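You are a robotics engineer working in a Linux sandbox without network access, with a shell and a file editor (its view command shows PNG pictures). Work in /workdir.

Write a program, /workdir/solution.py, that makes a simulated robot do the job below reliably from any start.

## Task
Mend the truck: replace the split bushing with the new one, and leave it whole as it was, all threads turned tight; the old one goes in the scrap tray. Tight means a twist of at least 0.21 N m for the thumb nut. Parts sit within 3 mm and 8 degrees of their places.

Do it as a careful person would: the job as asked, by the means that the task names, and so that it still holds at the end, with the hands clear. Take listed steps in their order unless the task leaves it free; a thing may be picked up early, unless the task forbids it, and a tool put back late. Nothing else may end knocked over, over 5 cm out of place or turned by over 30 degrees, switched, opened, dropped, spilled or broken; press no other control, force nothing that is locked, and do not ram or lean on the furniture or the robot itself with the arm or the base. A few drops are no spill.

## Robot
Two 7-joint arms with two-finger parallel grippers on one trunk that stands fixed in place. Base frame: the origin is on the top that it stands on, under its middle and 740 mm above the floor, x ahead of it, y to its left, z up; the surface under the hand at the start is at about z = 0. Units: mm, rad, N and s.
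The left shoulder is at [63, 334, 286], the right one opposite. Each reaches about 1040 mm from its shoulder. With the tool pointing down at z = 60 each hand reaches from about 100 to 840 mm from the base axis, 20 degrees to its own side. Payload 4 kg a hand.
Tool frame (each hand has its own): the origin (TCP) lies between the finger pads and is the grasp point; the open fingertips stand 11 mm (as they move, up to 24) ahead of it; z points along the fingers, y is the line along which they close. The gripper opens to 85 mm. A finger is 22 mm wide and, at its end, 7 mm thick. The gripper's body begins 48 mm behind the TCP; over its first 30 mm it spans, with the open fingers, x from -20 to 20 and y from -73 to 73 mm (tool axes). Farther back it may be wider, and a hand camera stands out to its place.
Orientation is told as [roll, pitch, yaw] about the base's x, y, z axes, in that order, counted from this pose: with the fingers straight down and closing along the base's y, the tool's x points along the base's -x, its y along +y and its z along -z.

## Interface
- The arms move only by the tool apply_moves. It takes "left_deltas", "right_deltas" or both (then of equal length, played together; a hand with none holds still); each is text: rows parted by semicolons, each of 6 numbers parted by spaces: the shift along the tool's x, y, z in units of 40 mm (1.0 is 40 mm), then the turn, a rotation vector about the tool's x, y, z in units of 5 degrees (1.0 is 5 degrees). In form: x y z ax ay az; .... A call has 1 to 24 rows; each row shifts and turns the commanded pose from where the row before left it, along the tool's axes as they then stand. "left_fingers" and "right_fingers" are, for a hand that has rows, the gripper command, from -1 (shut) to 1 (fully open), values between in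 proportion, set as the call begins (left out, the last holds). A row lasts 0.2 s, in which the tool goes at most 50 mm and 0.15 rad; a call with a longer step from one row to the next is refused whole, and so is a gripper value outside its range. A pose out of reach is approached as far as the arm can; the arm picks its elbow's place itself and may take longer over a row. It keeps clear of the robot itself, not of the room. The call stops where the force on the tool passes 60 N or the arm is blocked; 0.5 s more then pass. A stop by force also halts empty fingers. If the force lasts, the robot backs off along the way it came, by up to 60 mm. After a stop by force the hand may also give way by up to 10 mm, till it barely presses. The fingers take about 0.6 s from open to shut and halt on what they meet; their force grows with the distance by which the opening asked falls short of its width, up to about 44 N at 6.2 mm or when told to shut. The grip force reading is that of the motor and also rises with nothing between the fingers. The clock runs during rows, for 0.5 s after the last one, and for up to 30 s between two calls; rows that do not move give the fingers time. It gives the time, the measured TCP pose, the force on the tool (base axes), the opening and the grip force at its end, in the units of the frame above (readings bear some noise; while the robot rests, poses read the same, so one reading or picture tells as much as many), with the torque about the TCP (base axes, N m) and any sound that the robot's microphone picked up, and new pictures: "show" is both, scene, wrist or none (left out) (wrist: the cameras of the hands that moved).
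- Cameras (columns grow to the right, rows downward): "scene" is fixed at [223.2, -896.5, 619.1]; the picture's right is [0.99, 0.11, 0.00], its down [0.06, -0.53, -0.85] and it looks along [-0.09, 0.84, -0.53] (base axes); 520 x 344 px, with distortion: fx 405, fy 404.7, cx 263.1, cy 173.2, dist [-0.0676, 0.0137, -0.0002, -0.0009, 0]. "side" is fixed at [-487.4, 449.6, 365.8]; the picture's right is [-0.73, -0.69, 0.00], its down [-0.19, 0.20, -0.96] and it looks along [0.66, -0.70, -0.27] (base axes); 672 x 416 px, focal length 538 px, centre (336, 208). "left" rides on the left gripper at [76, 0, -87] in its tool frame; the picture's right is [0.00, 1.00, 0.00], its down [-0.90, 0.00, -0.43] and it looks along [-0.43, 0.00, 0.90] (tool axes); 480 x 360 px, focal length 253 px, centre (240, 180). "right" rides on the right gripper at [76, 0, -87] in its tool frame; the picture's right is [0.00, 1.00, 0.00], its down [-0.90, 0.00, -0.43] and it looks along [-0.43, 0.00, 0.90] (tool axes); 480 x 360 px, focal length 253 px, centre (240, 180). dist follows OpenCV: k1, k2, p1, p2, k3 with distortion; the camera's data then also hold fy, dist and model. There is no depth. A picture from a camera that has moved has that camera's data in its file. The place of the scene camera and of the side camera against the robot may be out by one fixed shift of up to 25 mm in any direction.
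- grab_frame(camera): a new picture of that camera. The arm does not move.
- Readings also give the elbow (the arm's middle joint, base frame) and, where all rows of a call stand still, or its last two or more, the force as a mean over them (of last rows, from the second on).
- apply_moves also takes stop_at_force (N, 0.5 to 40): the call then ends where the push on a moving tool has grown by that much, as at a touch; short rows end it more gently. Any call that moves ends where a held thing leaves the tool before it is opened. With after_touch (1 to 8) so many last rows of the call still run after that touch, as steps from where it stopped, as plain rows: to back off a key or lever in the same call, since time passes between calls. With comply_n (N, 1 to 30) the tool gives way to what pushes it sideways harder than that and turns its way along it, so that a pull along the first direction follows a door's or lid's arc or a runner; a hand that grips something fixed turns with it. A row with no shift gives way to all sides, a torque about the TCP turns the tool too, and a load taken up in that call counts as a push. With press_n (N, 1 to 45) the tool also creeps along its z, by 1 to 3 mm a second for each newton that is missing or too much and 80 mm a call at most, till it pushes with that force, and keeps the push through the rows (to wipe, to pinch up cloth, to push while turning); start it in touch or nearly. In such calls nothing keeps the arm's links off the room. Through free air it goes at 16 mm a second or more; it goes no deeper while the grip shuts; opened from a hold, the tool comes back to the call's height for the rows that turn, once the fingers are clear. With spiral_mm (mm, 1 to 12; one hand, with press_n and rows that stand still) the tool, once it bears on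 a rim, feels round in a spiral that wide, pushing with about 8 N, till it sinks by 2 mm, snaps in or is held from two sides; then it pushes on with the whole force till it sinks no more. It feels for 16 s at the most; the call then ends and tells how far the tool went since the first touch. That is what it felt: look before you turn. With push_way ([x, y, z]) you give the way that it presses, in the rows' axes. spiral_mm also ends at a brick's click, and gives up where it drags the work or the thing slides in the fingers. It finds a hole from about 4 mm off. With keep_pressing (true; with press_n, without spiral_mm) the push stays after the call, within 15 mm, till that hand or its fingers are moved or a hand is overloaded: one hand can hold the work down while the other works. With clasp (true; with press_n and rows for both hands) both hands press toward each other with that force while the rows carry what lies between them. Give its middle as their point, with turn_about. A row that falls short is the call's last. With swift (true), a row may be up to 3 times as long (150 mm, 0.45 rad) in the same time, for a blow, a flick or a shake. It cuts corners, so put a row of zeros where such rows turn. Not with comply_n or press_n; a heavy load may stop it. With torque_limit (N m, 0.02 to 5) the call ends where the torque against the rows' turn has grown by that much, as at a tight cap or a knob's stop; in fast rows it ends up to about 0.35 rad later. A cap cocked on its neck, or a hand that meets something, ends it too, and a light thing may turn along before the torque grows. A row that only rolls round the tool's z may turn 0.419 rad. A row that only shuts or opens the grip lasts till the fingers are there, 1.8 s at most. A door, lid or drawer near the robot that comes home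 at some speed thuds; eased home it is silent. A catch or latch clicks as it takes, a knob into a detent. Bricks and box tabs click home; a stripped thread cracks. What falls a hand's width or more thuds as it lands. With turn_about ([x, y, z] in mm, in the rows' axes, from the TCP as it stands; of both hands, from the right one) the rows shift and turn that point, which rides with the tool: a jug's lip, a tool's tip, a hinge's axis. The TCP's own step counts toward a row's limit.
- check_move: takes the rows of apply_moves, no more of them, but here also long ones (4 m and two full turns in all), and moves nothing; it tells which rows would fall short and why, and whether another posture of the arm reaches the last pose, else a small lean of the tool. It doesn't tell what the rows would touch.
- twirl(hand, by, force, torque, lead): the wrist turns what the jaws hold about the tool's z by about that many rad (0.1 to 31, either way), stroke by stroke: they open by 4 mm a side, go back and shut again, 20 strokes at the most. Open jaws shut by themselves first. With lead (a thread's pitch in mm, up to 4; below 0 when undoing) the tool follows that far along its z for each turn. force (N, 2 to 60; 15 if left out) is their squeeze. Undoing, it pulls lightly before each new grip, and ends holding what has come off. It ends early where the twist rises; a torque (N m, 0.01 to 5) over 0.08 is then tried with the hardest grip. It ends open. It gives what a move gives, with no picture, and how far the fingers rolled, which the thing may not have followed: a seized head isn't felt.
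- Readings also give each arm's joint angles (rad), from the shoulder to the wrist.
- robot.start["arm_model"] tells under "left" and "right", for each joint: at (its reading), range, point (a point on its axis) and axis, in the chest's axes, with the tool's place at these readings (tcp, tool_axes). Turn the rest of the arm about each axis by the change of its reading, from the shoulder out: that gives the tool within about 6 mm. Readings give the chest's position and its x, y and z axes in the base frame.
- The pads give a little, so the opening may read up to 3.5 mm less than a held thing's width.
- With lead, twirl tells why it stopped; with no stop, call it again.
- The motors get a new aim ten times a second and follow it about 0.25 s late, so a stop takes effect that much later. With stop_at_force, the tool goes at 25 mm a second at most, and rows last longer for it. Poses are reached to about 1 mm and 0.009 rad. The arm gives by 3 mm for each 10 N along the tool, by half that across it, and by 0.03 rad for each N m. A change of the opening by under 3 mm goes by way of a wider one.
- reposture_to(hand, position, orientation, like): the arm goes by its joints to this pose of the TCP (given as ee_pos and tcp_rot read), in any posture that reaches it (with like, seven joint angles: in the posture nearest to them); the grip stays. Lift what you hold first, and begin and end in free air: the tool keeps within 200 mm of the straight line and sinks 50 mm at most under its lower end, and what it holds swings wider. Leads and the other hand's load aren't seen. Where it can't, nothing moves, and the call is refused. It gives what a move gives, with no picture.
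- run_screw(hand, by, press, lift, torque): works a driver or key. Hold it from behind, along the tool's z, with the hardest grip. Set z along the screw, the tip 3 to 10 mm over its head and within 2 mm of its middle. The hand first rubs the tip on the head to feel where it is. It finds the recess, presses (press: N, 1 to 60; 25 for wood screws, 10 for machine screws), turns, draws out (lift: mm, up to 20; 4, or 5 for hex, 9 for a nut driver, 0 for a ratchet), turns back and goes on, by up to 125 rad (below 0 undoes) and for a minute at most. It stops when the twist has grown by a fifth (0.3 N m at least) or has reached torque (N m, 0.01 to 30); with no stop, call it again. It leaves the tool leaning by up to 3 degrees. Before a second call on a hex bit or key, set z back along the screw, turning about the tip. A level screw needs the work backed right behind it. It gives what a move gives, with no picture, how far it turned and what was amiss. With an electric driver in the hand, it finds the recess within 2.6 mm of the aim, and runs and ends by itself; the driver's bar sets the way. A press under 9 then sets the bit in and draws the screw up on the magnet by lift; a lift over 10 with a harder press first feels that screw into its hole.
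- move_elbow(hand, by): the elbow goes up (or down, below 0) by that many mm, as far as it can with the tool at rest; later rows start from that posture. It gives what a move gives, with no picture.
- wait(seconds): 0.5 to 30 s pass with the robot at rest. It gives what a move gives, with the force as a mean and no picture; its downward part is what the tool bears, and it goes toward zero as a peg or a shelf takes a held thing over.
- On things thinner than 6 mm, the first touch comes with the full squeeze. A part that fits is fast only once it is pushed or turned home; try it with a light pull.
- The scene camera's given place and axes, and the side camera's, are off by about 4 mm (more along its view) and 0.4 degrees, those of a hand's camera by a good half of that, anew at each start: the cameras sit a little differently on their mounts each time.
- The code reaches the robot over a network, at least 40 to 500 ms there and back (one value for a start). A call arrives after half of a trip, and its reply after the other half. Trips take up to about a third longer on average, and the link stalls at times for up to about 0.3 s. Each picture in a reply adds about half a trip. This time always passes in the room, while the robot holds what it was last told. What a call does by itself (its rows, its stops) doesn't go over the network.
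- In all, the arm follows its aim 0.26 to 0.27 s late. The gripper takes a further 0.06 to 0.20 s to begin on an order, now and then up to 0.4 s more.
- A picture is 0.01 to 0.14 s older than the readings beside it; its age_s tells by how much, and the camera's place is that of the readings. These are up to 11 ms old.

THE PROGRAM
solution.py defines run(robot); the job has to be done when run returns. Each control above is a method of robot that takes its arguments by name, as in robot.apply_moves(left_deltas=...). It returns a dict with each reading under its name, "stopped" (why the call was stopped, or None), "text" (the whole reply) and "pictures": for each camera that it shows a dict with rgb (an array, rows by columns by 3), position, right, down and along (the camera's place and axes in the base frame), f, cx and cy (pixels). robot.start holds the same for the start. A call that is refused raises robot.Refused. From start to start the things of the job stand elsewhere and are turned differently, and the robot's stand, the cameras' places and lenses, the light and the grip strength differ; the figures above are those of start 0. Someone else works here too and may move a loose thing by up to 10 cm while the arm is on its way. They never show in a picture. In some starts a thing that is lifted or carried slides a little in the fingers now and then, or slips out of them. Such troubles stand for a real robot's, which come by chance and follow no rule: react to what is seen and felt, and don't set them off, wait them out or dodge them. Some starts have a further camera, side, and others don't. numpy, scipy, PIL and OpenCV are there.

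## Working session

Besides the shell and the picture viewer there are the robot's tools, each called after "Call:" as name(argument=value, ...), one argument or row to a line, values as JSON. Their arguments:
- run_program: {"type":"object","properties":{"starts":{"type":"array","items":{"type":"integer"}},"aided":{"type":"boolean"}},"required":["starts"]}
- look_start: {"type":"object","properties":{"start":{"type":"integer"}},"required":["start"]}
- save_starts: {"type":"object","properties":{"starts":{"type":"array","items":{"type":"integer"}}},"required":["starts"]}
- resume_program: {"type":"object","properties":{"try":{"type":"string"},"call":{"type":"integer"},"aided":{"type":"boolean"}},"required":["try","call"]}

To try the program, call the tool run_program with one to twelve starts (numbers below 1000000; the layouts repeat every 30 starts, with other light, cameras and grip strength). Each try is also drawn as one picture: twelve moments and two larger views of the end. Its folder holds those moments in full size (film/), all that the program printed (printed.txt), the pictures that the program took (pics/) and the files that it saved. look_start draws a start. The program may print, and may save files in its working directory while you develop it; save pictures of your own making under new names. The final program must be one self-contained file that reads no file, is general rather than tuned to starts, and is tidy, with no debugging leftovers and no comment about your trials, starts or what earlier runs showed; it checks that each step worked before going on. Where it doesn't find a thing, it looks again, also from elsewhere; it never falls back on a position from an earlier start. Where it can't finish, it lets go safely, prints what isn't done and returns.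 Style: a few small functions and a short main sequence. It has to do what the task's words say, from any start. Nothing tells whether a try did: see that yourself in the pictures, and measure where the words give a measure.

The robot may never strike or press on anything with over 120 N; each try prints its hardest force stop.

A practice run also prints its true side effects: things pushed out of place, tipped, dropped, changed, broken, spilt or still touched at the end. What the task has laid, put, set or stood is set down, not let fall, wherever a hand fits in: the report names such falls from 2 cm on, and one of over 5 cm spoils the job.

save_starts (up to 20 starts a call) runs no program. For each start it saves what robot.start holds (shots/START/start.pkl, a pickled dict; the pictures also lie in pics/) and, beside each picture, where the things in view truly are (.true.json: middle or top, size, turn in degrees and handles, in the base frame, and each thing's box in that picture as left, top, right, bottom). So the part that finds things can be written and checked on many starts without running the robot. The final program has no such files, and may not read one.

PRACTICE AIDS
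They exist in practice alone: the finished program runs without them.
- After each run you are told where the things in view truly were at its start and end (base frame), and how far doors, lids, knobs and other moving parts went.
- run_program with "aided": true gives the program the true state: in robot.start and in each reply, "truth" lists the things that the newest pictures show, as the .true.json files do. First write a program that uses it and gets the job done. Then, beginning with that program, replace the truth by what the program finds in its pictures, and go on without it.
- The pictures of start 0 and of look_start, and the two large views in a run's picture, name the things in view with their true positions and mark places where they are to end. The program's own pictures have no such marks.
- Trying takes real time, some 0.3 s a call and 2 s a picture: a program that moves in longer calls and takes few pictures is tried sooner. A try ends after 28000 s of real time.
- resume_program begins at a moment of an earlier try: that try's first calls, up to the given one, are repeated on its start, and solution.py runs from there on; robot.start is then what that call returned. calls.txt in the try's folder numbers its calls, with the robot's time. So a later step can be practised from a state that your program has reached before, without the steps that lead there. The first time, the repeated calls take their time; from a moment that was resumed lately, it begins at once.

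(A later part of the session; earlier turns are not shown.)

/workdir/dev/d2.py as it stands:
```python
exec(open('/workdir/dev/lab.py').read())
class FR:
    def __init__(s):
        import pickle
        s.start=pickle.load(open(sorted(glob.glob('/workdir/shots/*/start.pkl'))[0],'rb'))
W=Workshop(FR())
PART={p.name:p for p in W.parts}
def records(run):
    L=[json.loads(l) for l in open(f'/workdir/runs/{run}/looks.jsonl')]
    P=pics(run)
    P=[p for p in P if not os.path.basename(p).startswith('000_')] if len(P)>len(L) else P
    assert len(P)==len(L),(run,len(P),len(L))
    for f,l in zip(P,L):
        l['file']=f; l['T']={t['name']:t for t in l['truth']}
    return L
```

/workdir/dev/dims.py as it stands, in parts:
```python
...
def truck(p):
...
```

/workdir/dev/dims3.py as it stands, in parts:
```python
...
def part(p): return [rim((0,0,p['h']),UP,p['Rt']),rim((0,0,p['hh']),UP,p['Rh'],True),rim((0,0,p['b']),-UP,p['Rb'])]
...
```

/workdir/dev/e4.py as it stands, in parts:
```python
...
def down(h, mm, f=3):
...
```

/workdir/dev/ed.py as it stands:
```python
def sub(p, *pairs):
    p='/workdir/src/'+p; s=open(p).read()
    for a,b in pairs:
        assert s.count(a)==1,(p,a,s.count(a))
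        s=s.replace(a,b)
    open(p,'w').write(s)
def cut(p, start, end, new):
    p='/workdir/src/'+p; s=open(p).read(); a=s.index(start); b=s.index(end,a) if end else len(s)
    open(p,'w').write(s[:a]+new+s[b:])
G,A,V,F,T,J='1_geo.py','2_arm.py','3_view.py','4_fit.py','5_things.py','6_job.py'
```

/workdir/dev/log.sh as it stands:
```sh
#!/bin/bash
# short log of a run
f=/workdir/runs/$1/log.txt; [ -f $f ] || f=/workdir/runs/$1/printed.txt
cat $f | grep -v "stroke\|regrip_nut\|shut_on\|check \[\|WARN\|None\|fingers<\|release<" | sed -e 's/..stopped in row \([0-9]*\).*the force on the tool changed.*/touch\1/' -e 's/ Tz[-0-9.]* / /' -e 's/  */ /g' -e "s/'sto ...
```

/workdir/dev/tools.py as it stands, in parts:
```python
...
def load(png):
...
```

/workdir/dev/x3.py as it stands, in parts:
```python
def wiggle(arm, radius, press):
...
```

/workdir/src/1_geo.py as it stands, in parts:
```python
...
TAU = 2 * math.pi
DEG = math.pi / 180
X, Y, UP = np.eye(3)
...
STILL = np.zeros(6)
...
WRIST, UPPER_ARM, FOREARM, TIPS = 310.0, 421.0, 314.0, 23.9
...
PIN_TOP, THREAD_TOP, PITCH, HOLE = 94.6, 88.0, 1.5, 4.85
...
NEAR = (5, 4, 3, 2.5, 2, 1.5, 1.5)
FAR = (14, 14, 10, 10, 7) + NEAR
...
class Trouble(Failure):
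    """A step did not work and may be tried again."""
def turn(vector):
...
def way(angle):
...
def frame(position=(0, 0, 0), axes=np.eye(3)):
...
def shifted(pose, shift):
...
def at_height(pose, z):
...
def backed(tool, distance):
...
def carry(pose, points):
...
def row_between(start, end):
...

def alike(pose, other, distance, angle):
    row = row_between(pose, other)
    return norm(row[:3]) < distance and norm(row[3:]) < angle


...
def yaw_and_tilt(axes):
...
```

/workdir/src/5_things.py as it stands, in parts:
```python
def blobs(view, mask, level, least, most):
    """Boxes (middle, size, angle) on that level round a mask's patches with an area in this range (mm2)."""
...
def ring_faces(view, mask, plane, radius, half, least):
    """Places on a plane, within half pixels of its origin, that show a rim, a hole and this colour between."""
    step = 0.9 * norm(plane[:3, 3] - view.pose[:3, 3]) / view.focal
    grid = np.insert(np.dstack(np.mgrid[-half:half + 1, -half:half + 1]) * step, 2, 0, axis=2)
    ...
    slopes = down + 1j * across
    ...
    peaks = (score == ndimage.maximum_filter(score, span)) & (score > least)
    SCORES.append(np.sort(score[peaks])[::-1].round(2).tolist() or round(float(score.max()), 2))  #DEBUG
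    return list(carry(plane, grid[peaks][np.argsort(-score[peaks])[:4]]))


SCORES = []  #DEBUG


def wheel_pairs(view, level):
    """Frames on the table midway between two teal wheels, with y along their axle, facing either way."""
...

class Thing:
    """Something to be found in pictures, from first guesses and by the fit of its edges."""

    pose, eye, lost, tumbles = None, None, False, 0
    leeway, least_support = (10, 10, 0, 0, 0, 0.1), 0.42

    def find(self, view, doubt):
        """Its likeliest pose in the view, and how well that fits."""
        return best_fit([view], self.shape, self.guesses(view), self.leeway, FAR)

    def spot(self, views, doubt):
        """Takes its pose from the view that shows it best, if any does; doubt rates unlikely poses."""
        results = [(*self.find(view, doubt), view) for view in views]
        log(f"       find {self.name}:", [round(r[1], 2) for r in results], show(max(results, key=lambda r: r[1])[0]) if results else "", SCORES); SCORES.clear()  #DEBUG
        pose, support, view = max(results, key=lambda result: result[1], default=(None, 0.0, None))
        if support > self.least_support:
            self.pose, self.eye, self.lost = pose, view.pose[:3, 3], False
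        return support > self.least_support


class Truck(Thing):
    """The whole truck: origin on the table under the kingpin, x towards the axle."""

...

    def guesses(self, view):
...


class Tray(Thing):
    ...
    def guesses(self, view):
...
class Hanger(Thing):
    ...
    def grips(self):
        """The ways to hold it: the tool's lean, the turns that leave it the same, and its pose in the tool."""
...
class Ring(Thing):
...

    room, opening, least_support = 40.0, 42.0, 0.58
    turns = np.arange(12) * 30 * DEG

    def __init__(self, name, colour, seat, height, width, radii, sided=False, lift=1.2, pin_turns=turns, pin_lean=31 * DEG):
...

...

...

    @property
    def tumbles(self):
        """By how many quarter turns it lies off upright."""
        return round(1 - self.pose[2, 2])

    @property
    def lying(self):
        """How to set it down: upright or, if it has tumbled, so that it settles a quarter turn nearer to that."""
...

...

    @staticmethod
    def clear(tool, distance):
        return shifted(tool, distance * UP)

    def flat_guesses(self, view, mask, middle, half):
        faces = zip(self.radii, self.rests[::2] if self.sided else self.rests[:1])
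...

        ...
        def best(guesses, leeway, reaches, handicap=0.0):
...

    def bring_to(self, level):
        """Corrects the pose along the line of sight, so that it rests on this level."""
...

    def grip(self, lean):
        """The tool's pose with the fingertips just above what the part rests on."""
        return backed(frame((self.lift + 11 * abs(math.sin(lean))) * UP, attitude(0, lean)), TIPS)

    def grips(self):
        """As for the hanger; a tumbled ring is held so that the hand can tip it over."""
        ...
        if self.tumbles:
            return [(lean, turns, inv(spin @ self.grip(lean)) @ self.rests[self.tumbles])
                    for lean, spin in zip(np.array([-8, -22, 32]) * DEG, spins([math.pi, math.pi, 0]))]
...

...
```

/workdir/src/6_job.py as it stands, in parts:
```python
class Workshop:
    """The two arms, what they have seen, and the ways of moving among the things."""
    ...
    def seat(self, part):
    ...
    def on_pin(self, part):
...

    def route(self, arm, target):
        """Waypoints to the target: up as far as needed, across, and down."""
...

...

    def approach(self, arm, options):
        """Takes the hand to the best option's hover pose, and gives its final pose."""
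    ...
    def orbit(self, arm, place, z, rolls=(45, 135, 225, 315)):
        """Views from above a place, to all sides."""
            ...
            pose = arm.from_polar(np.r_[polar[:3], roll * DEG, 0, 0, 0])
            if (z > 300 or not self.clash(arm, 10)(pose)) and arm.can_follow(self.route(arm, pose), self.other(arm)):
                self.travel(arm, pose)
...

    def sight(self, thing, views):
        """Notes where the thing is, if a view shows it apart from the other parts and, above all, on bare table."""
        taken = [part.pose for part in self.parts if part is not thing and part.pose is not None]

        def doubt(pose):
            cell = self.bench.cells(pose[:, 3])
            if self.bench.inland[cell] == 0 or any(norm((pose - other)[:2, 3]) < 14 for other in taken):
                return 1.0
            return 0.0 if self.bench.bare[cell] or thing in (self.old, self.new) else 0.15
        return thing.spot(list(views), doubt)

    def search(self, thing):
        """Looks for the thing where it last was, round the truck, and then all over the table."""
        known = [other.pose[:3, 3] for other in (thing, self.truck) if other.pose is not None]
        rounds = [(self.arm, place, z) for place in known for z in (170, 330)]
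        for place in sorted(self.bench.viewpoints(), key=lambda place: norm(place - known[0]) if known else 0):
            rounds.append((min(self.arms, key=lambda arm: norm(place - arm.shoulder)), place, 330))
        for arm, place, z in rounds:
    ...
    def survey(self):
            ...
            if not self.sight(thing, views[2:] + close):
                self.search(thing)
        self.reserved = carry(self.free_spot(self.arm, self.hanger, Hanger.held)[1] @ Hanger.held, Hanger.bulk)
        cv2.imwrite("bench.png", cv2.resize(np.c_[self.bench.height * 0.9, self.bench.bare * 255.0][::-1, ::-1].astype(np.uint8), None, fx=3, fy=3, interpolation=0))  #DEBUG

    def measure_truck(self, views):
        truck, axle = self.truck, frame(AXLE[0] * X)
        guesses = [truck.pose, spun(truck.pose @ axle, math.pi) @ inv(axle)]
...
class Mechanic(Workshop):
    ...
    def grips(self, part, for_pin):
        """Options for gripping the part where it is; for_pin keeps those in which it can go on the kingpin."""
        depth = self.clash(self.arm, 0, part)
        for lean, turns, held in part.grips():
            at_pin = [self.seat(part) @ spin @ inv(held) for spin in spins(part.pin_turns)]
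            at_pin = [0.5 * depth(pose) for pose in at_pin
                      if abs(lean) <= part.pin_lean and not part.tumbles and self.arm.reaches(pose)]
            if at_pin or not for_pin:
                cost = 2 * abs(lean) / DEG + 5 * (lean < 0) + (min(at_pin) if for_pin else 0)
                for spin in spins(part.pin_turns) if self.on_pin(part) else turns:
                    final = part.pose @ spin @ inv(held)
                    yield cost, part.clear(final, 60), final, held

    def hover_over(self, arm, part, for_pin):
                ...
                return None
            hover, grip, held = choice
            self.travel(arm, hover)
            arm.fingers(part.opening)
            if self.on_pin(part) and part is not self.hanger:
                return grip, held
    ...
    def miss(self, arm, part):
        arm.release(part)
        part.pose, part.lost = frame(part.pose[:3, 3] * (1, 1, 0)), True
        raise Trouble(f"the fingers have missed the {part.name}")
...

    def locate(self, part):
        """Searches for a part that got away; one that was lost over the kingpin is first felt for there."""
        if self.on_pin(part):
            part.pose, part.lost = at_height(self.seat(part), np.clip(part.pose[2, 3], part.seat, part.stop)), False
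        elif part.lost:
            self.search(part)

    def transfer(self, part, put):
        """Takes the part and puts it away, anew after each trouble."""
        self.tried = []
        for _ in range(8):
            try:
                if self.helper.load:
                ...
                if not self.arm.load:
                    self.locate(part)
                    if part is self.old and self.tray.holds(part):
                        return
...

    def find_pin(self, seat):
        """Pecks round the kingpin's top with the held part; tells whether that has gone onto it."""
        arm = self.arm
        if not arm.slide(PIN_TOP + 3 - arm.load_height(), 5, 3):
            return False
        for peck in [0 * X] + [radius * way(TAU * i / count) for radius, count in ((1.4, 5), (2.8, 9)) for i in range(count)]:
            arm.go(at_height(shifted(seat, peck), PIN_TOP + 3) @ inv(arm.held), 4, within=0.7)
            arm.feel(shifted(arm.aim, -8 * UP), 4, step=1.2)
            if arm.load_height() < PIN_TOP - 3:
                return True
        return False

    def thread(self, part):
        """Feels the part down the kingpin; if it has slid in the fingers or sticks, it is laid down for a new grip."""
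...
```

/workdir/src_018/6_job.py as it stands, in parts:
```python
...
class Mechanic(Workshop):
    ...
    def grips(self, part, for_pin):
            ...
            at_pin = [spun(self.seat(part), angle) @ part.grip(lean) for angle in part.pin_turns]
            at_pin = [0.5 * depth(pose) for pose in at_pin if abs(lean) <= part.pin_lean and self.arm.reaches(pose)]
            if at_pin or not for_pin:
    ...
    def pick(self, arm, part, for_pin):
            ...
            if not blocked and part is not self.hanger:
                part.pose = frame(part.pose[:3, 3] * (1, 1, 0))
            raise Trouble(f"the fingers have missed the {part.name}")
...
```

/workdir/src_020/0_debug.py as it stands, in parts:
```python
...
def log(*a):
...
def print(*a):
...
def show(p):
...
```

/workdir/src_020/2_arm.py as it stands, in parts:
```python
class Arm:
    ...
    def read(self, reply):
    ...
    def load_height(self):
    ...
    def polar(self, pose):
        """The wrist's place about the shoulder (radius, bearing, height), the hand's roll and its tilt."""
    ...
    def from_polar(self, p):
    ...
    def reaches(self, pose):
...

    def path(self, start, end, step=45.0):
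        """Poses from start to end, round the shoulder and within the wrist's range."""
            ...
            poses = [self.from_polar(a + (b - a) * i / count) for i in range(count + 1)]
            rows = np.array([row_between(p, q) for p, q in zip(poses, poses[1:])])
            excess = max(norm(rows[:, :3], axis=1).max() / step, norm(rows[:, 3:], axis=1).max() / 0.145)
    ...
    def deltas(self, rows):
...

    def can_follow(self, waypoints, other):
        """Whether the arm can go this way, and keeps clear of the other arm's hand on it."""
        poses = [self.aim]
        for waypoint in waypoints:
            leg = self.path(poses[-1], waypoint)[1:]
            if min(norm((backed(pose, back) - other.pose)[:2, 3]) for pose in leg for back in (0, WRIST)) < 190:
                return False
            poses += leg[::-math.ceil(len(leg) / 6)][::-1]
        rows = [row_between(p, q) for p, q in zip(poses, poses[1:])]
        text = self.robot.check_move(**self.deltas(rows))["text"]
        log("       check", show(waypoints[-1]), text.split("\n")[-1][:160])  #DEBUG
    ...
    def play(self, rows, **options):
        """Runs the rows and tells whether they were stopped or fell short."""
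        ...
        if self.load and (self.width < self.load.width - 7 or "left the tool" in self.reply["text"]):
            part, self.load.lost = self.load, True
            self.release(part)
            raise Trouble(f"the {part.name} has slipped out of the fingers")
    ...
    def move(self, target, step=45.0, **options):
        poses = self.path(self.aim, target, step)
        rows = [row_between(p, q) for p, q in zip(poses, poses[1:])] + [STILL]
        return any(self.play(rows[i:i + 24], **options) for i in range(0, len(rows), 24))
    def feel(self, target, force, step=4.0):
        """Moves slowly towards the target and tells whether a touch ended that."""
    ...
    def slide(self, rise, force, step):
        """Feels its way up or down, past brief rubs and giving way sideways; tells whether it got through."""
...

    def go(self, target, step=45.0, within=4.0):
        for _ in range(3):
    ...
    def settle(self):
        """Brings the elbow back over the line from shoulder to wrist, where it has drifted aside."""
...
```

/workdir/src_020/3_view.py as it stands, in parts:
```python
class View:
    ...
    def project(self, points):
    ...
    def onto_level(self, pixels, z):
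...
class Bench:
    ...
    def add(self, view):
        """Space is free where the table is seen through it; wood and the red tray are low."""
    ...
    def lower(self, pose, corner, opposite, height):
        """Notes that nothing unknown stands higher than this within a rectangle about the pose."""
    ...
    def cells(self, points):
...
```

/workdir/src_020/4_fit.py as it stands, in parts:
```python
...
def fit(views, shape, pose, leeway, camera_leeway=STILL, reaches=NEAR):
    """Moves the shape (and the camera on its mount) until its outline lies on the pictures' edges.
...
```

```bash
cd /workdir && python - <<'E'
import json
L=[json.loads(l) for l in open('runs/021_start68/looks.jsonl')]
for i,l in enumerate(L[:21]):
    t=[(t['centre'],t['yaw'],t['size']) for t in l['truth'] if t['name']=='leaflet']
    print(i,l['caller'],l['load'],[round(r[3]) for r in l['pose'][:3]],t)
E
bash dev/log.sh 021_start68 | sed -n '/== take off the wheel/,/== mount the wheel/p' | grep -v "look \|find_pin\|find " | cut -c1-130 | head -50
```

```text
0 survey None [352, 19, 340] [([529.0, -226.0, 133.0], -63.0, [420.0, 193.0, 265.0])]
1 survey None [234, 21, 375] [([529.0, -226.0, 133.0], -63.0, [420.0, 193.0, 265.0])]
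2 survey None [395, -448, 341] [([529.0, -226.0, 133.0], -63.0, [420.0, 193.0, 265.0])]
3 survey None [284, -490, 376] []
4 orbit None [349, -431, 325] [([529.0, -226.0, 133.0], -63.0, [420.0, 193.0, 265.0])]
5 orbit None [349, -432, 325] [([529.0, -226.0, 133.0], -63.0, [420.0, 193.0, 265.0])]
6 orbit None [349, -431, 325] [([529.0, -226.0, 133.0], -63.0, [420.0, 193.0, 265.0])]
7 orbit None [349, -432, 324] [([529.0, -226.0, 133.0], -63.0, [420.0, 193.0, 265.0])]
8 orbit None [347, -431, 160] [([529.0, -226.0, 133.0], -63.0, [420.0, 193.0, 265.0])]
9 orbit None [347, -431, 161] [([529.0, -226.0, 133.0], -63.0, [420.0, 193.0, 265.0])]
10 orbit None [346, -431, 160] [([529.0, -226.0, 133.0], -63.0, [420.0, 193.0, 265.0])]
11 orbit None [346, -431, 160] [([529.0, -226.0, 133.0], -63.0, [420.0, 193.0, 265.0])]
12 set_down None [299, -221, 91] [([529.0, -226.0, 133.0], -63.0, [420.0, 193.0, 265.0])]
13 set_down None [240, -498, 85] [([529.0, -226.0, 133.0], -63.0, [420.0, 193.0, 265.0])]
14 set_down None [538, -701, 84] []
15 hover_over None [395, -380, 122] [([529.0, -226.0, 133.0], -63.0, [420.0, 193.0, 265.0])]
16 set_down None [421, -567, 103] [([529.0, -226.0, 133.0], -63.0, [420.0, 193.0, 265.0])]
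17 scrap split bushing [106, -205, 100] [([529.0, -226.0, 133.0], -63.0, [420.0, 193.0, 265.0])]
18 set_down None [112, -206, 99] [([529.0, -226.0, 133.0], -63.0, [420.0, 193.0, 265.0])]
19 hover_over None [680, -589, 85] [([543.0, -229.0, 133.0], -60.0, [420.0, 193.0, 265.0])]
20 thread new bushing [347, -433, 133] [([543.0, -229.0, 133.0], -60.0, [420.0, 193.0, 265.0])]
== take off the wheel hanger
 chosen, cost 164, clash 82 43 top 273
 228.4 travel<hover_over r 6 [ 537.5 -701.6 271.2] e[-1.4 -0.6 -2.2] y-149.7 t0.1 F[ 0.2 -0.3 0.2] w41.9 
 233.2 travel<hover_over r 21 [ 397.3 -378.4 274.1] e[0.4 2.2 0.7] y44.5 t12.8 F[ 0.4 0.3 -0.3] w41.9 
 236.0 travel<hover_over r 0 [ 397.3 -380.2 273.4] e[ 0.2 -0.3 -0.2] y44.6 t12.7 F[0. 0.7 0.3] w41.9 
 237.6 travel<hover_over r 5 [ 395.4 -379.6 122.2] e[-1.5 1. -1.2] y44.6 t12.8 F[-0.1 0.1 0.1] w41.9 
 240.0 pick<take r 3 [ 394.4 -381.8 94. ] e[-0.1 -0.1 -0.3] y45.8 t16.3 F[0.5 0.1 0.5] w35.9 
 242.6 pick<take r 10 [ 389.3 -388.9 61.8] e[ 1.5 -0.3 0.1] y45.8 t16.3 F[ 0.5 -0.2 0.2] w35.9 
 246.7 slide<pick r 12 [ 388.9 -389.1 114.3] e[ 0.4 -0.9 1. ] y45.8 t16.2 F[-0.1 0.5 -4.3] w23.8 H[34.8 0.5 6.3]t2 
 chosen, cost 47, clash 0 0 top 204
 249.3 travel<park r 4 [ 386.5 -387.5 203.9] e[-2.1 1. 0.3] y45.7 t16.3 F[-0.3 -1.4 -4. ] w23.8 H[35.1 -0.2 6. ]t2 
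 251.5 travel<park r 8 [ 418.6 -555.6 203.1] e[-1.4 -0.9 -0.5] y89.9 t11.5 F[ 0.2 -0.1 -3.8] w23.8 H[35.5 -0.5 7.1]t28 
 253.7 travel<park r 0 [ 419.2 -554.9 203.8] e[-0.4 0. 0.3] y90.0 t11.4 F[ 0. 0. -3.9] w23.8 H[35.4 0.2 8. ]t28 
 255.1 travel<park r 4 [ 420.1 -554.9 73.6] e[ 0.1 -0.2 -3.8] y90.1 t11.4 F[ 0.4 -0.9 -2.9] w23.8 H[35.3 0.1 7.8]t28 
 256.1 set_down<park r 2 [ 420.5 -555. 68.6] e[ 0.5 -0.3 -0.5] y90.0 t11.4 F[-0.3 -0.2 -4. ] w23.8 H[35.2 0.5 7.8]t28 
 258.3 slide<set_down r 11 [ 419.8 -555. 44.4] e[-0.3 -0.2 13.4] y90.0 t11.4 F[ 0.1 0. -4.5] w23.8 H[35.2 -0.2 7.6]t28 touch9
 259.3 slide<set_down r 5 [ 420.3 -554.8 43.7] e[ 0.5 0.2 12.7] y90.0 t11.4 F[ 0.3 0.3 -4.4] w23.8 H[35.3 0.3 6.9]t27 touch2
== scrap the split bushing
 chosen, cost 0, clash 0 0 top 155
 263.5 travel<hover_over r 3 [ 419.3 -567.8 154.7] e[-1.3 -1. -0.4] y90.1 t11.4 F[ 0.1 -0.7 -0.3] w35.9 
 265.0 travel<hover_over r 5 [ 345.5 -428.3 157.1] e[-0.4 3.1 2. ] y104.8 t0.2 F[-0.6 0.6 -0.2] w35.9 
 266.0 travel<hover_over r 2 [ 345.2 -429.9 126.4] e[-0.7 1.5 1.3] y104.8 t0.3 F[ 1.5 -0.2 0.9] w35.9 
 268.2 pick<take r 3 [ 347. -430.6 99.6] e[1.1 0.8 0.5] y104.8 t0.3 F[-0.2 -1. -0.1] w41.8 
 269.1 pick<take r 2 [ 346.1 -431.7 99.6] e[ 0.2 -0.3 0.5] y104.8 t0.2 F[-0.5 0. -0.1] w41.8 
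 271.7 pick<take r 10 [ 345.1 -433. 65.3] e[-0.8 -1.6 0.2] y104.8 t0.2 F[-0.2 -0.5 0.4] w41.8 
 276.5 slide<pick r 15 [ 345.3 -432.3 132.5] e[-0.6 -0.8 0.7] y104.8 t0.2 F[ 0.3 -0.2 0.3] w23.6 H[-1.4 -0.1 24.5]t0 
 chosen, cost 86, clash 0 98 top 162
 277.8 travel<approach r 2 [ 345.8 -433.1 163.1] e[ 0.1 -1.4 1.1] y104.8 t0.2 F[ 0. -0.5 0.5] w23.6 H[-1.1 -0.5 24.1]t0 
 281.2 travel<approach r 14 [ 108. -205.6 162.6] e[ 1. -0.5 0.6] y-160.1 t30.1 F[ 0.7 0.1 -0.1] w23.6 H[-1.5 -0.1 24.7]t30 
 283.1 travel<approach r 0 [ 107.4 -205.6 161.5] e[ 0.1 -0.4 -0.7] y-160.2 t29.9 F[-0.9 0. -0.4] w23.6 H[-1.2 -0. 24.3]t30 
 284.3 travel<approach r 3 [ 106.3 -205.3 100. ] e[-0.7 -0.2 1. ] y-160.2 t29.8 F[-0.1 0.4 -0.2] w23.6 H[-1. 0.3 24.8]t30 
 285.9 set_down<scrap r 4 [ 110.4 -206. 59. ] e[-0.3 0.4 -1. ] y-159.8 t30.1 F[1.5 1.1 0.1] w23.6 H[-1.5 0.5 24. ]t30 
 288.0 slide<set_down r 11 [ 111.2 -205.5 37.4] e[ 0.2 0.5 15.7] y-159.8 t30.1 F[0.1 0.4 0.6] w23.6 H[-1. 0.1 24.2]t30 touch8
 288.9 slide<set_down r 5 [ 111.2 -205.5 37.4] e[-0. -0.1 15.7] y-159.8 t30.1 F[ 0. -0.3 0.2] w23.6 H[-1. 0.1 24.2]t30 touch2
== mount the new bushing
 chosen, cost 252, clash 114 245 top 338
 296.2 travel<hover_over r 7 [ 110.7 -203.3 338.5] e[-0.7 2.4 0.6] y-159.8 t29.9 F[-0.7 0.2 0.4] w41.9 
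 301.1 travel<hover_over r 21 [ 681.1 -590.9 142.5] e[ 0.1 -3.8 -0.4] y120.0 t5.2 F[0.3 0.1 0.1] w41.9 
 302.3 travel<hover_over r 3 [ 680.5 -589.2 85.1] e[-0.5 -2.1 -0.8] y120.0 t5.0 F[-0.1 0.6 0.4] w41.9 
 304.6 sound<pick r 3 [ 668.3 -582.2 66. ] e[-1.8 -0.3 0.4] y120.0 t4.9 F[ 0.4 -0.5 -0.5] w41.9 
 307.2 slide<sound r 13 [ 670.9 -581.3 33.1] e[ 1.2 0.9 13.8] y120.0 t5.0 F[-1. 0. 0.8] w41.9 touch11
 308.3 slide<sound r 5 [ 670.7 -581.5 33.1] e[ 0.1 -0.2 13.8] y120.0 t5.0 F[ 0.2 0.3 -0.3] w41.9 touch2
 level 5.7 -> 9.8
 309.7 pick<take r 4 [ 671.4 -584.9 41.3] e[-0.1 -0.6 -0.5] y120.1 t4.8 F[-0.4 0. 0.1] w41.9 
 310.8 pick<take r 3 [ 670.9 -585. 35.6] e[-0.6 -0.7 -0.2] y120.1 t4.8 F[-0.1 0.5 0.5] w41.9 
 313.8 slide<pick r 7 [ 670. -585.3 59.9] e[-1.2 -1. -0.8] y120.1 t4.8 F[ 0.2 0. -0.2] w24.6 H[-1. -0.2 18. ]t0 
 chosen, cost 1, clash 0 0 top 179
 315.4 travel<approach r 4 [ 671.9 -584.2 175.8] e[ 1.1 0.4 -3.5] y120.1 t4.8 F[ 0.2 -0.7 -0.9] w24.6 H[-0.9 -0.2 17.9]t0 
 318.1 travel<approach r 10 [ 345.2 -431. 344.6] e[-2.3 2.1 0.3] y134.6 t5.1 F[ 0.9 0.3 -0.3] w24.6 H[-0.7 -0.6 17.7]t1 
 319.9 travel<approach r 6 [ 346.7 -433.3 132.7] e[-0.8 -0.2 -1.6] y134.7 t5.1 F[ 0.3 0.5 -0.5] w24.6 H[-0.5 0.3 17.8]t1 
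```

View /workdir/runs/021_start68/bench.png

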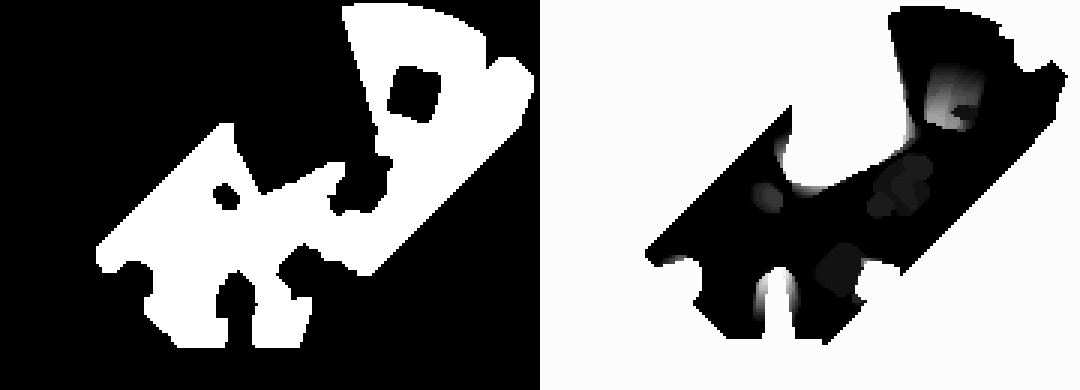

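```bash
cd /workdir && python - <<'E'
exec(open('/workdir/dev/ed.py').read())
# arm
sub(A,('''            part, self.load.lost = self.load, True
''','''            part = self.load
'''),
('''    def go(self, target,''','''    def wiggle(self, radius, press):
        """Circles once or twice while bearing down, and tells how far the tool has sunk by that."""
        before = self.position[2]
        shifts = [radius * min(i / 5, 1, 10 - i / 2) * way(i * TAU / 8) - press * min(i / 8, 1) * UP for i in range(21)]
        poses = [shifted(self.aim, shift) for shift in shifts]
        self.play(rows_along(poses) + [STILL] * 3)
        return before - self.position[2]

    def go(self, target,'''),
('np.array([row_between(p, q) for p, q in zip(poses, poses[1:])])','np.array(rows_along(poses))'),
('''        rows = [row_between(p, q) for p, q in zip(poses, poses[1:])]
        text = self.robot.check_move(**self.deltas(rows))["text"]''','''        text = self.robot.check_move(**self.deltas(rows_along(poses)))["text"]'''),
('''        poses = self.path(self.aim, target, step)
        rows = [row_between(p, q) for p, q in zip(poses, poses[1:])] + [STILL]''','''        rows = rows_along(self.path(self.aim, target, step)) + [STILL]'''),
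('''    def can_follow(self, waypoints, other):
        """Whether the arm can go this way, and keeps clear of the other arm's hand on it."""
''','''    def crowds(self, pose):
        """Whether this arm's hand is in the way of the other one's at that pose."""
        return min(norm((backed(pose, back) - self.pose)[:2, 3]) for back in (0, WRIST)) < 190

    def can_follow(self, waypoints, other):
'''),
('''            if min(norm((backed(pose, back) - other.pose)[:2, 3]) for pose in leg for back in (0, WRIST)) < 190:''','''            if any(map(other.crowds, leg)):'''),
('''            poses += leg[::-math.ceil(len(leg) / 6)][::-1]''','''            poses += leg[::-math.ceil(len(leg) * len(waypoints) / 24)][::-1]'''),
('''    def path(self, start''','''    def raised(self, pose, z):
        """The pose lifted to this height, or as near to it as the arm gets."""
        return next((at_height(pose, h) for h in np.arange(z, pose[2, 3], -15) if self.reaches(at_height(pose, h))), pose)

    def path(self, start'''),
)
sub(G,('''def alike(''','''def rows_along(poses):
    return [row_between(start, end) for start, end in zip(poses, poses[1:])]


def alike('''))
# things
cut(T,"class Thing:","class Truck",'''class Thing:
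    """Something to be found in pictures, from first guesses and by the fit of its edges."""

    pose, eye, tumbles, perched = None, None, 0, False
    leeway, least_support = (10, 10, 0, 0, 0, 0.1), 0.42

    def findings(self, views, doubt):
        """Poses that it may have, each with its support and the view that shows it."""
        return [(*fit([view], self.shape, guess, self.leeway, reaches=FAR)[:2], view)
                for view in views for guess in self.guesses(view)]

    def spot(self, views, doubt):
        """Takes the best supported pose, if any is good enough; doubt marks unlikely places down."""
        results = [(support - doubt(pose), pose, view) for pose, support, view in self.findings(views, doubt)]
        support, pose, view = max(results, key=lambda result: result[0], default=(0.0, None, None))
        log(f"       find {self.name} in {len(views)}:", sorted([round(float(r[0]), 2) for r in results])[::-1][:6], show(pose))  #DEBUG
        if support > self.least_support:
            self.pose, self.eye = pose, view.pose[:3, 3]
        return support > self.least_support


''')
sub(T,('''    SCORES.append(np.sort(score[peaks])[::-1].round(2).tolist() or round(float(score.max()), 2))  #DEBUG
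''',''),('''SCORES = []  #DEBUG


''',''),(''', SCORES); SCORES.clear()  #DEBUG
        if not faces''',''')  #DEBUG
        if not faces'''))
cut(T,"    def flat_guesses(","    def bring_to",'''    def flat_guesses(self, view, levels, near=None):
        """Where it may lie flat: by its shape alone near a place, else also by its colour all over the view."""
        mask, middle, half = getattr(view, self.colour), view.centre, 300
        if near is not None:
            mask, middle, half = np.ones(mask.shape), view.project(near), 30
        faces = zip(self.radii, self.rests[::2] if self.sided else self.rests[:1])
        return [frame(place - self.height * UP) @ rest for radius, rest in faces for level in levels for place in
                ring_faces(view, mask, frame(view.onto_level(middle, level + self.height)[0]), radius, half, 0.47)]

    def side_guesses(self, view):
        boxes = blobs(view, getattr(view, self.colour), self.width / 2, 200, 1500) if self.height > 10 else []
        return [frame((*box[0], 0), turn(UP * yaw)) @ self.rests[1]
                for box in boxes if norm(box[0] - view.pose[:2, 3]) < 250 for yaw in self.turns[:12 if self.sided else 6]]

    def refit(self, views, guess, tilt=0.0, reaches=NEAR):
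        """The fit from a guess that lies flat or on its side; it may tilt from that by about so much."""
        leeway = (5, 5, 12, tilt, tilt, 0) if abs(guess[2, 2]) > 0.7 else (4, 6, 6, 0.3, tilt, 0)
        return fit(views, self.shape, guess, leeway, reaches=reaches)[:2]

    def candidates(self, view, doubt, levels):
        """Fits in one view, in rounds: where it last was, flat anywhere, and on its side."""
        def fits(guesses, reaches=NEAR):
            return [(*self.refit([view], guess, 0, reaches), view) for guess in guesses if doubt(guess) < 0.3]

        if self.pose is not None:
            yield fits(self.flat_guesses(view, levels, carry(self.pose, self.height / 2 * UP)))
        yield fits(self.flat_guesses(view, levels))
        yield [(pose, support - 0.08, view) for pose, support, _ in fits(self.side_guesses(view), (7,) + NEAR)]

    def findings(self, views, doubt):
        if len(views) > 1:
            found = [result for view in views for results in self.candidates(view, doubt, self.levels) for result in results]
            return self.cross_checked(found, views)
        found = []
        if views and self.pose is not None and self.perched:
            return [(*fit(views, self.shape, self.pose, (2, 2, 1, 0.03, 0.03, 0))[:2], views[0])]
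        for results in self.candidates(views[0], doubt, self.levels[:2]) if views else []:
            found += results
            if any(support - doubt(pose) > 0.78 for pose, support, _ in found):
                break
        return found

    def cross_checked(self, found, views):
        """The best distinct candidates, fitted to all views at once and rated by the two that show them best."""
        distinct, results = [], []
        for pose, _, view in sorted(found, key=lambda result: -result[1]):
            if len(distinct) < 16 and not any(norm((pose - other)[:3, 3]) < 5 and pose[:3, 2] @ other[:3, 2] > 0.9 for other in distinct):
                distinct.append(pose)
                for tilt in (0.0, 0.25):
                    joint = self.refit(views, pose, tilt, FAR[2:])[0]
                    supports = sorted(fit([each], self.shape, joint, STILL, reaches=(1.5,))[1] for each in views)
                    results.append((joint, np.mean(supports[-2:]) - 0.3 * tilt, view))
        return results

''')
sub(T,('''    turns = np.arange(12) * 30 * DEG
''','''    turns, levels = np.arange(12) * 30 * DEG, (0, 14, 35, 55, 72, 88)
'''),
('''    @staticmethod
    def clear(tool''','''    @property
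    def perched(self):
        """Whether it lies askew or up on the truck."""
        return self.level > 25 or abs(self.pose[2, 2] - self.rests[self.tumbles][2, 2]) > (0.005, 0.1)[self.tumbles % 2]

    @staticmethod
    def clear(tool'''),
('''    def grip(self, lean):
        """The tool's pose with the fingertips just above what the part rests on."""
        return backed(frame((self.lift + 11''','''    def grip(self, lean, lift=None):
        """The tool's pose with the fingertips just above what the part rests on."""
        return backed(frame(((lift or self.lift) + 11'''),
('inv(spin @ self.grip(lean)) @ self.rests','inv(spin @ self.grip(lean, 2)) @ self.rests'),
)
# job
cut(J,"    def route(","    def approach",'''    def routes(self, arm, target):
        """Ways across to above the target, the lowest first: direct, or with the arm drawn in while it swings."""
        lowest = max(arm.aim[2, 3], target[2, 3])
        heights = np.arange(lowest, max(lowest, 320) + 30, 30)
        for z in heights:
            yield [arm.raised(end, z) for end in (arm.aim, target)]
        for radius, z in itertools.product((450, 320), heights[::-2][::-1]):
            ends = [arm.raised(end, z) for end in (arm.aim, target)]
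            bends = [at_height(arm.from_polar(np.r_[min(polar[0], radius), polar[1:]]), z) for polar in map(arm.polar, ends)]
            if all(map(arm.reaches, bends)):
                yield [ends[0], *bends, ends[1]]

    def route(self, arm, target):
        """Waypoints to the target, by the first way that is free or else the least obstructed one, and its cost."""
        if alike(arm.aim, target, 25, 10 * DEG):
            return [target], 0.0
        depth, rated = self.clash(arm, 25), []
        for route in self.routes(arm, target):
            clash = max(depth(pose) for leg in zip(route, route[1:]) for pose in arm.path(*leg, 30))
            rated.append((route + [target], clash + 0.2 * route[0][2, 3] + 10 * len(route)))
            if not clash:
                return rated[-1]
        return min(rated, key=lambda pair: pair[1])

    def travel(self, arm, target):
        for waypoint in self.route(arm, target)[0][:-1]:
            arm.go(waypoint, within=8)
            arm.settle()
        if self.clash(arm, 0)(target) and arm.feel(target, 8, 6):
            arm.move(shifted(arm.aim, 30 * UP))
            raise Trouble(f"something is in the {arm.side} hand's way")
        arm.go(target)

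    def choose(self, arm, options, part=None):
        """Of the options (cost, hover pose, final pose, ...) the best whose way the arm can follow, without its cost."""
        depth, other = self.clash(arm, 0, part), self.other(arm)

        def rating(option):
            cost, hover, final = option[:3]
            return (cost + depth(hover) + 0.5 * depth(final) + 4 * abs(arm.polar(hover)[3] - arm.polar(arm.aim)[3])
                    + 300 * sum(alike(final, tried, 30, 40 * DEG) for tried in self.tried))

        feasible = (option for option in options if arm.reaches(option[1]) and arm.reaches(option[2])
                    and not other.crowds(option[1]) and depth(option[1]) < 400)
        ranked = sorted(itertools.islice(feasible, 400), key=rating)
        for first in range(0, min(len(ranked), 120), 30):
            routed = [(option, *self.route(arm, option[1])) for option in ranked[first:first + 30]]
            for option, route, cost in sorted(routed, key=lambda entry: rating(entry[0]) + entry[2]):
                if arm.can_follow(route + [option[2]], other):
                    log(f"       chosen, cost {rating(option):.0f}, clash {depth(option[1]):.0f} {depth(option[2]):.0f} top {route[0][2, 3]:.0f} legs {len(route)} way {cost - 0.2 * route[0][2, 3] - 10 * (len(route) - 1):.0f}")  #DEBUG
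                    return option[1:]
        return None

''')
sub(J,('arm.can_follow(self.route(arm, pose), self.other(arm))','arm.can_follow(self.route(arm, pose)[0], self.other(arm))'))
cut(J,"    def sight(","    def search",'''    def sight(self, thing, views):
        """Notes where the thing is, if the views show it apart from the other parts and, above all, on bare table."""
        parts = [part for part in self.parts if part.pose is not None]
        taken = [part.pose for part in parts if part is not thing and not self.on_pin(part)]

        def doubt(pose):
            cell = self.bench.cells(pose[:, 3])
            if thing not in self.parts:
                return 0.0
            if norm((pose - self.truck.pose)[:2, 3]) < 14:
                return float(pose[2, 3] < thing.seat - 6)
            if self.bench.inland[cell] == 0 or any(norm((pose - other)[:3, 3] * (1, 1, 0.5)) < 14 for other in taken):
                return 1.0
            return 0.0 if self.bench.bare[cell] or thing in (self.old, self.new, self.hanger) else 0.1
        return thing.spot(list(views), doubt)

''')
sub(J,('''                self.search(thing)
        self.reserved''','''                self.search(thing)
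        if self.bench.height[self.bench.cells(carry(self.new.pose, 4 * self.new.bulk))].max() > 60:
            for view in self.orbit(self.arm, self.new.pose[:3, 3], 325):
                self.bench.add(view)
        self.bench.lower(self.truck.pose, (-55, -135), (105, 135), 30)
        self.reserved'''),
('''            at_pin = [0.5 * depth(pose) for pose in at_pin
                      if abs(lean) <= part.pin_lean and not part.tumbles and self.arm.reaches(pose)]''','''            at_pin = [0.5 * depth(pose) for pose in at_pin if abs(lean) <= part.pin_lean and self.arm.reaches(pose)]'''),
('''        depth = self.clash(self.arm, 0, part)
        for lean, turns, held in part.grips():''','''        depth = self.clash(self.arm, 0, part)
        if for_pin and (part.tumbles or part.perched) and not self.on_pin(part):
            return
        for lean, turns, held in part.grips():'''),
('''                cost = 2 * abs(lean) / DEG + 5 * (lean < 0) + (min(at_pin) if for_pin else 0)
''','''                cost = 5 * (lean < 0) + (min(at_pin) if for_pin else 0)
'''),
('''                    yield cost, part.clear(final, 60), final, held''','''                    yield cost + 2 * norm(yaw_and_tilt(final[:3, :3])[1]) / DEG, part.clear(final, 60), final, held'''),
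('''            hover, grip, held = choice
            self.travel(arm, hover)
''','''            hover, grip, held = choice
            self.tried.append(grip)
            self.travel(arm, hover)
'''),
('''        grip, held = choice
        self.tried.append(grip)
        if self.on_pin(part) or part is self.hanger:''','''        grip, held = choice
        if self.on_pin(part) or part.perched or part is self.hanger:'''),
('''        part.pose, part.lost = frame(part.pose[:3, 3] * (1, 1, 0)), True''','''        part.pose = frame(part.pose[:3, 3] * (1, 1, 0))'''),
('''        for _ in range(8):
            try:''','''        for attempt in range(8):
            try:'''),
('''                    self.locate(part)
                    if part is self.old''','''                    if attempt:
                        self.locate(part)
                    if part is self.old'''),
)
cut(J,"    def locate(","    def transfer",'''    def locate(self, part):
        """Finds a part anew; one that was let go over the kingpin and shows nowhere near is felt for there."""
        if not self.on_pin(part):
            self.search(part)
        elif not self.sight(part, self.orbit(self.arm, part.pose[:3, 3], 170)):
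            part.pose = at_height(part.pose, min(part.pose[2, 3], part.stop))
        if self.on_pin(part):
            part.pose = at_height(self.seat(part), np.clip(part.pose[2, 3], part.seat, PIN_TOP))

''')
cut(J,"    def find_pin(","    def thread",'''    def find_pin(self, seat):
        """Pecks and wiggles round the kingpin's top with the held part; tells whether that has gone onto it."""
        arm = self.arm
        if not arm.slide(PIN_TOP + 3 - arm.load_height(), 5, 3):
            return False
        for i in range(12):
            arm.go(at_height(shifted(seat, math.sqrt(0.8 * i) * way(2.4 * i)), PIN_TOP + 3) @ inv(arm.held), 4, within=1.0)
            touched = arm.feel(shifted(arm.aim, -8 * UP), 4, step=1.2)
            if not touched or arm.load_height() < PIN_TOP - 3 or arm.load is not self.hanger and arm.wiggle(2, 3.5) > 1.8:
                return True
        return False

''')
E
grep -n "lost\|best_fit" src/*.py; cat > dev/t11.py <<'E'
exec(open('/workdir/dev/d2.py').read())
def setup(run):
    L=records(run); job=Workshop(FR())
    V=[view(l['file'],np.array(L[12]['err']) if l['side']==L[12]['side'] else STILL) for l in L[:12]]
    for v in V[:8]: job.bench.add(v)
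    job.sight(job.truck,V[4:8]); job.measure_truck(V[4:]); 
    return L,job,V
if __name__=='__main__':
    L,job,V=setup('021_start66')
    t0=time.time(); job.sight(job.new,V[2:]); print(time.time()-t0, L[0]['T']['new bushing'])
    for a in (12,16):
        job.nut.pose=frame((276,-361,0))
        t0=time.time(); job.sight(job.nut,[view(l['file'],np.array(l['err'])) for l in L[a:a+4]]); print(time.time()-t0,carry(job.nut.pose,8*UP),job.nut.pose[:3,2],L[a]['T']['thumb nut'],job.nut.perched,job.nut.level)
E
python dev/t11.py
```

```text
src/4_fit.py:101:def best_fit(views, shape, guesses, leeway, reaches):
src/6_job.py:195:        pose = best_fit(views, truck.shape, guesses, truck.leeway, FAR)[0]
       find truck in 4: [0.88, 0.83, 0.8, 0.78, 0.71, 0.64] [ 276.4 -361.1    0. ] [ 0.   0.  45.2]
       truck [ 276.4 -361.3    0. ] [ 0.   0.  45.2] 0.8203944 [-0.04 -0.01  0.01] [ 0.    0.01 -0.02]
       find new bushing in 10: [0.93, 0.92, 0.92, 0.92, 0.91, 0.87] [ 413.7 -554.6    0. ] [0. 0. 0.]
7.283299684524536 {'name': 'new bushing', 'centre': [412.0, -555.0, 8.0], 'size': [25.0, 24.0, 15.0], 'yaw': 170.0, 'tilt': 0, 'foot_top_z': [0.0, 15.0]}
       find thumb nut in 4: [0.57, 0.56, 0.54, 0.52, 0.52, 0.47] [ 287.9 -336.7   71.5] [0. 0. 0.]
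6.365347623825073 [ 276. -361.    8.] [0. 0. 1.] {'name': 'thumb nut', 'centre': [287.0, -337.0, 85.0], 'size': [30.0, 29.0, 16.0], 'yaw': -140.0, 'tilt': 163, 'foot_top_z': [72.0, 97.0]} False 0.0
       find thumb nut in 4: [0.72, 0.72, 0.72, 0.71, 0.71, 0.71] [ 288.3 -336.6   69.4] [0. 0. 0.]
6.978501558303833 [ 288.26 -336.64   77.36] [0. 0. 1.] {'name': 'thumb nut', 'centre': [287.0, -337.0, 85.0], 'size': [30.0, 29.0, 16.0], 'yaw': -140.0, 'tilt': 163, 'foot_top_z': [72.0, 97.0]} True 69.35890641222916
```

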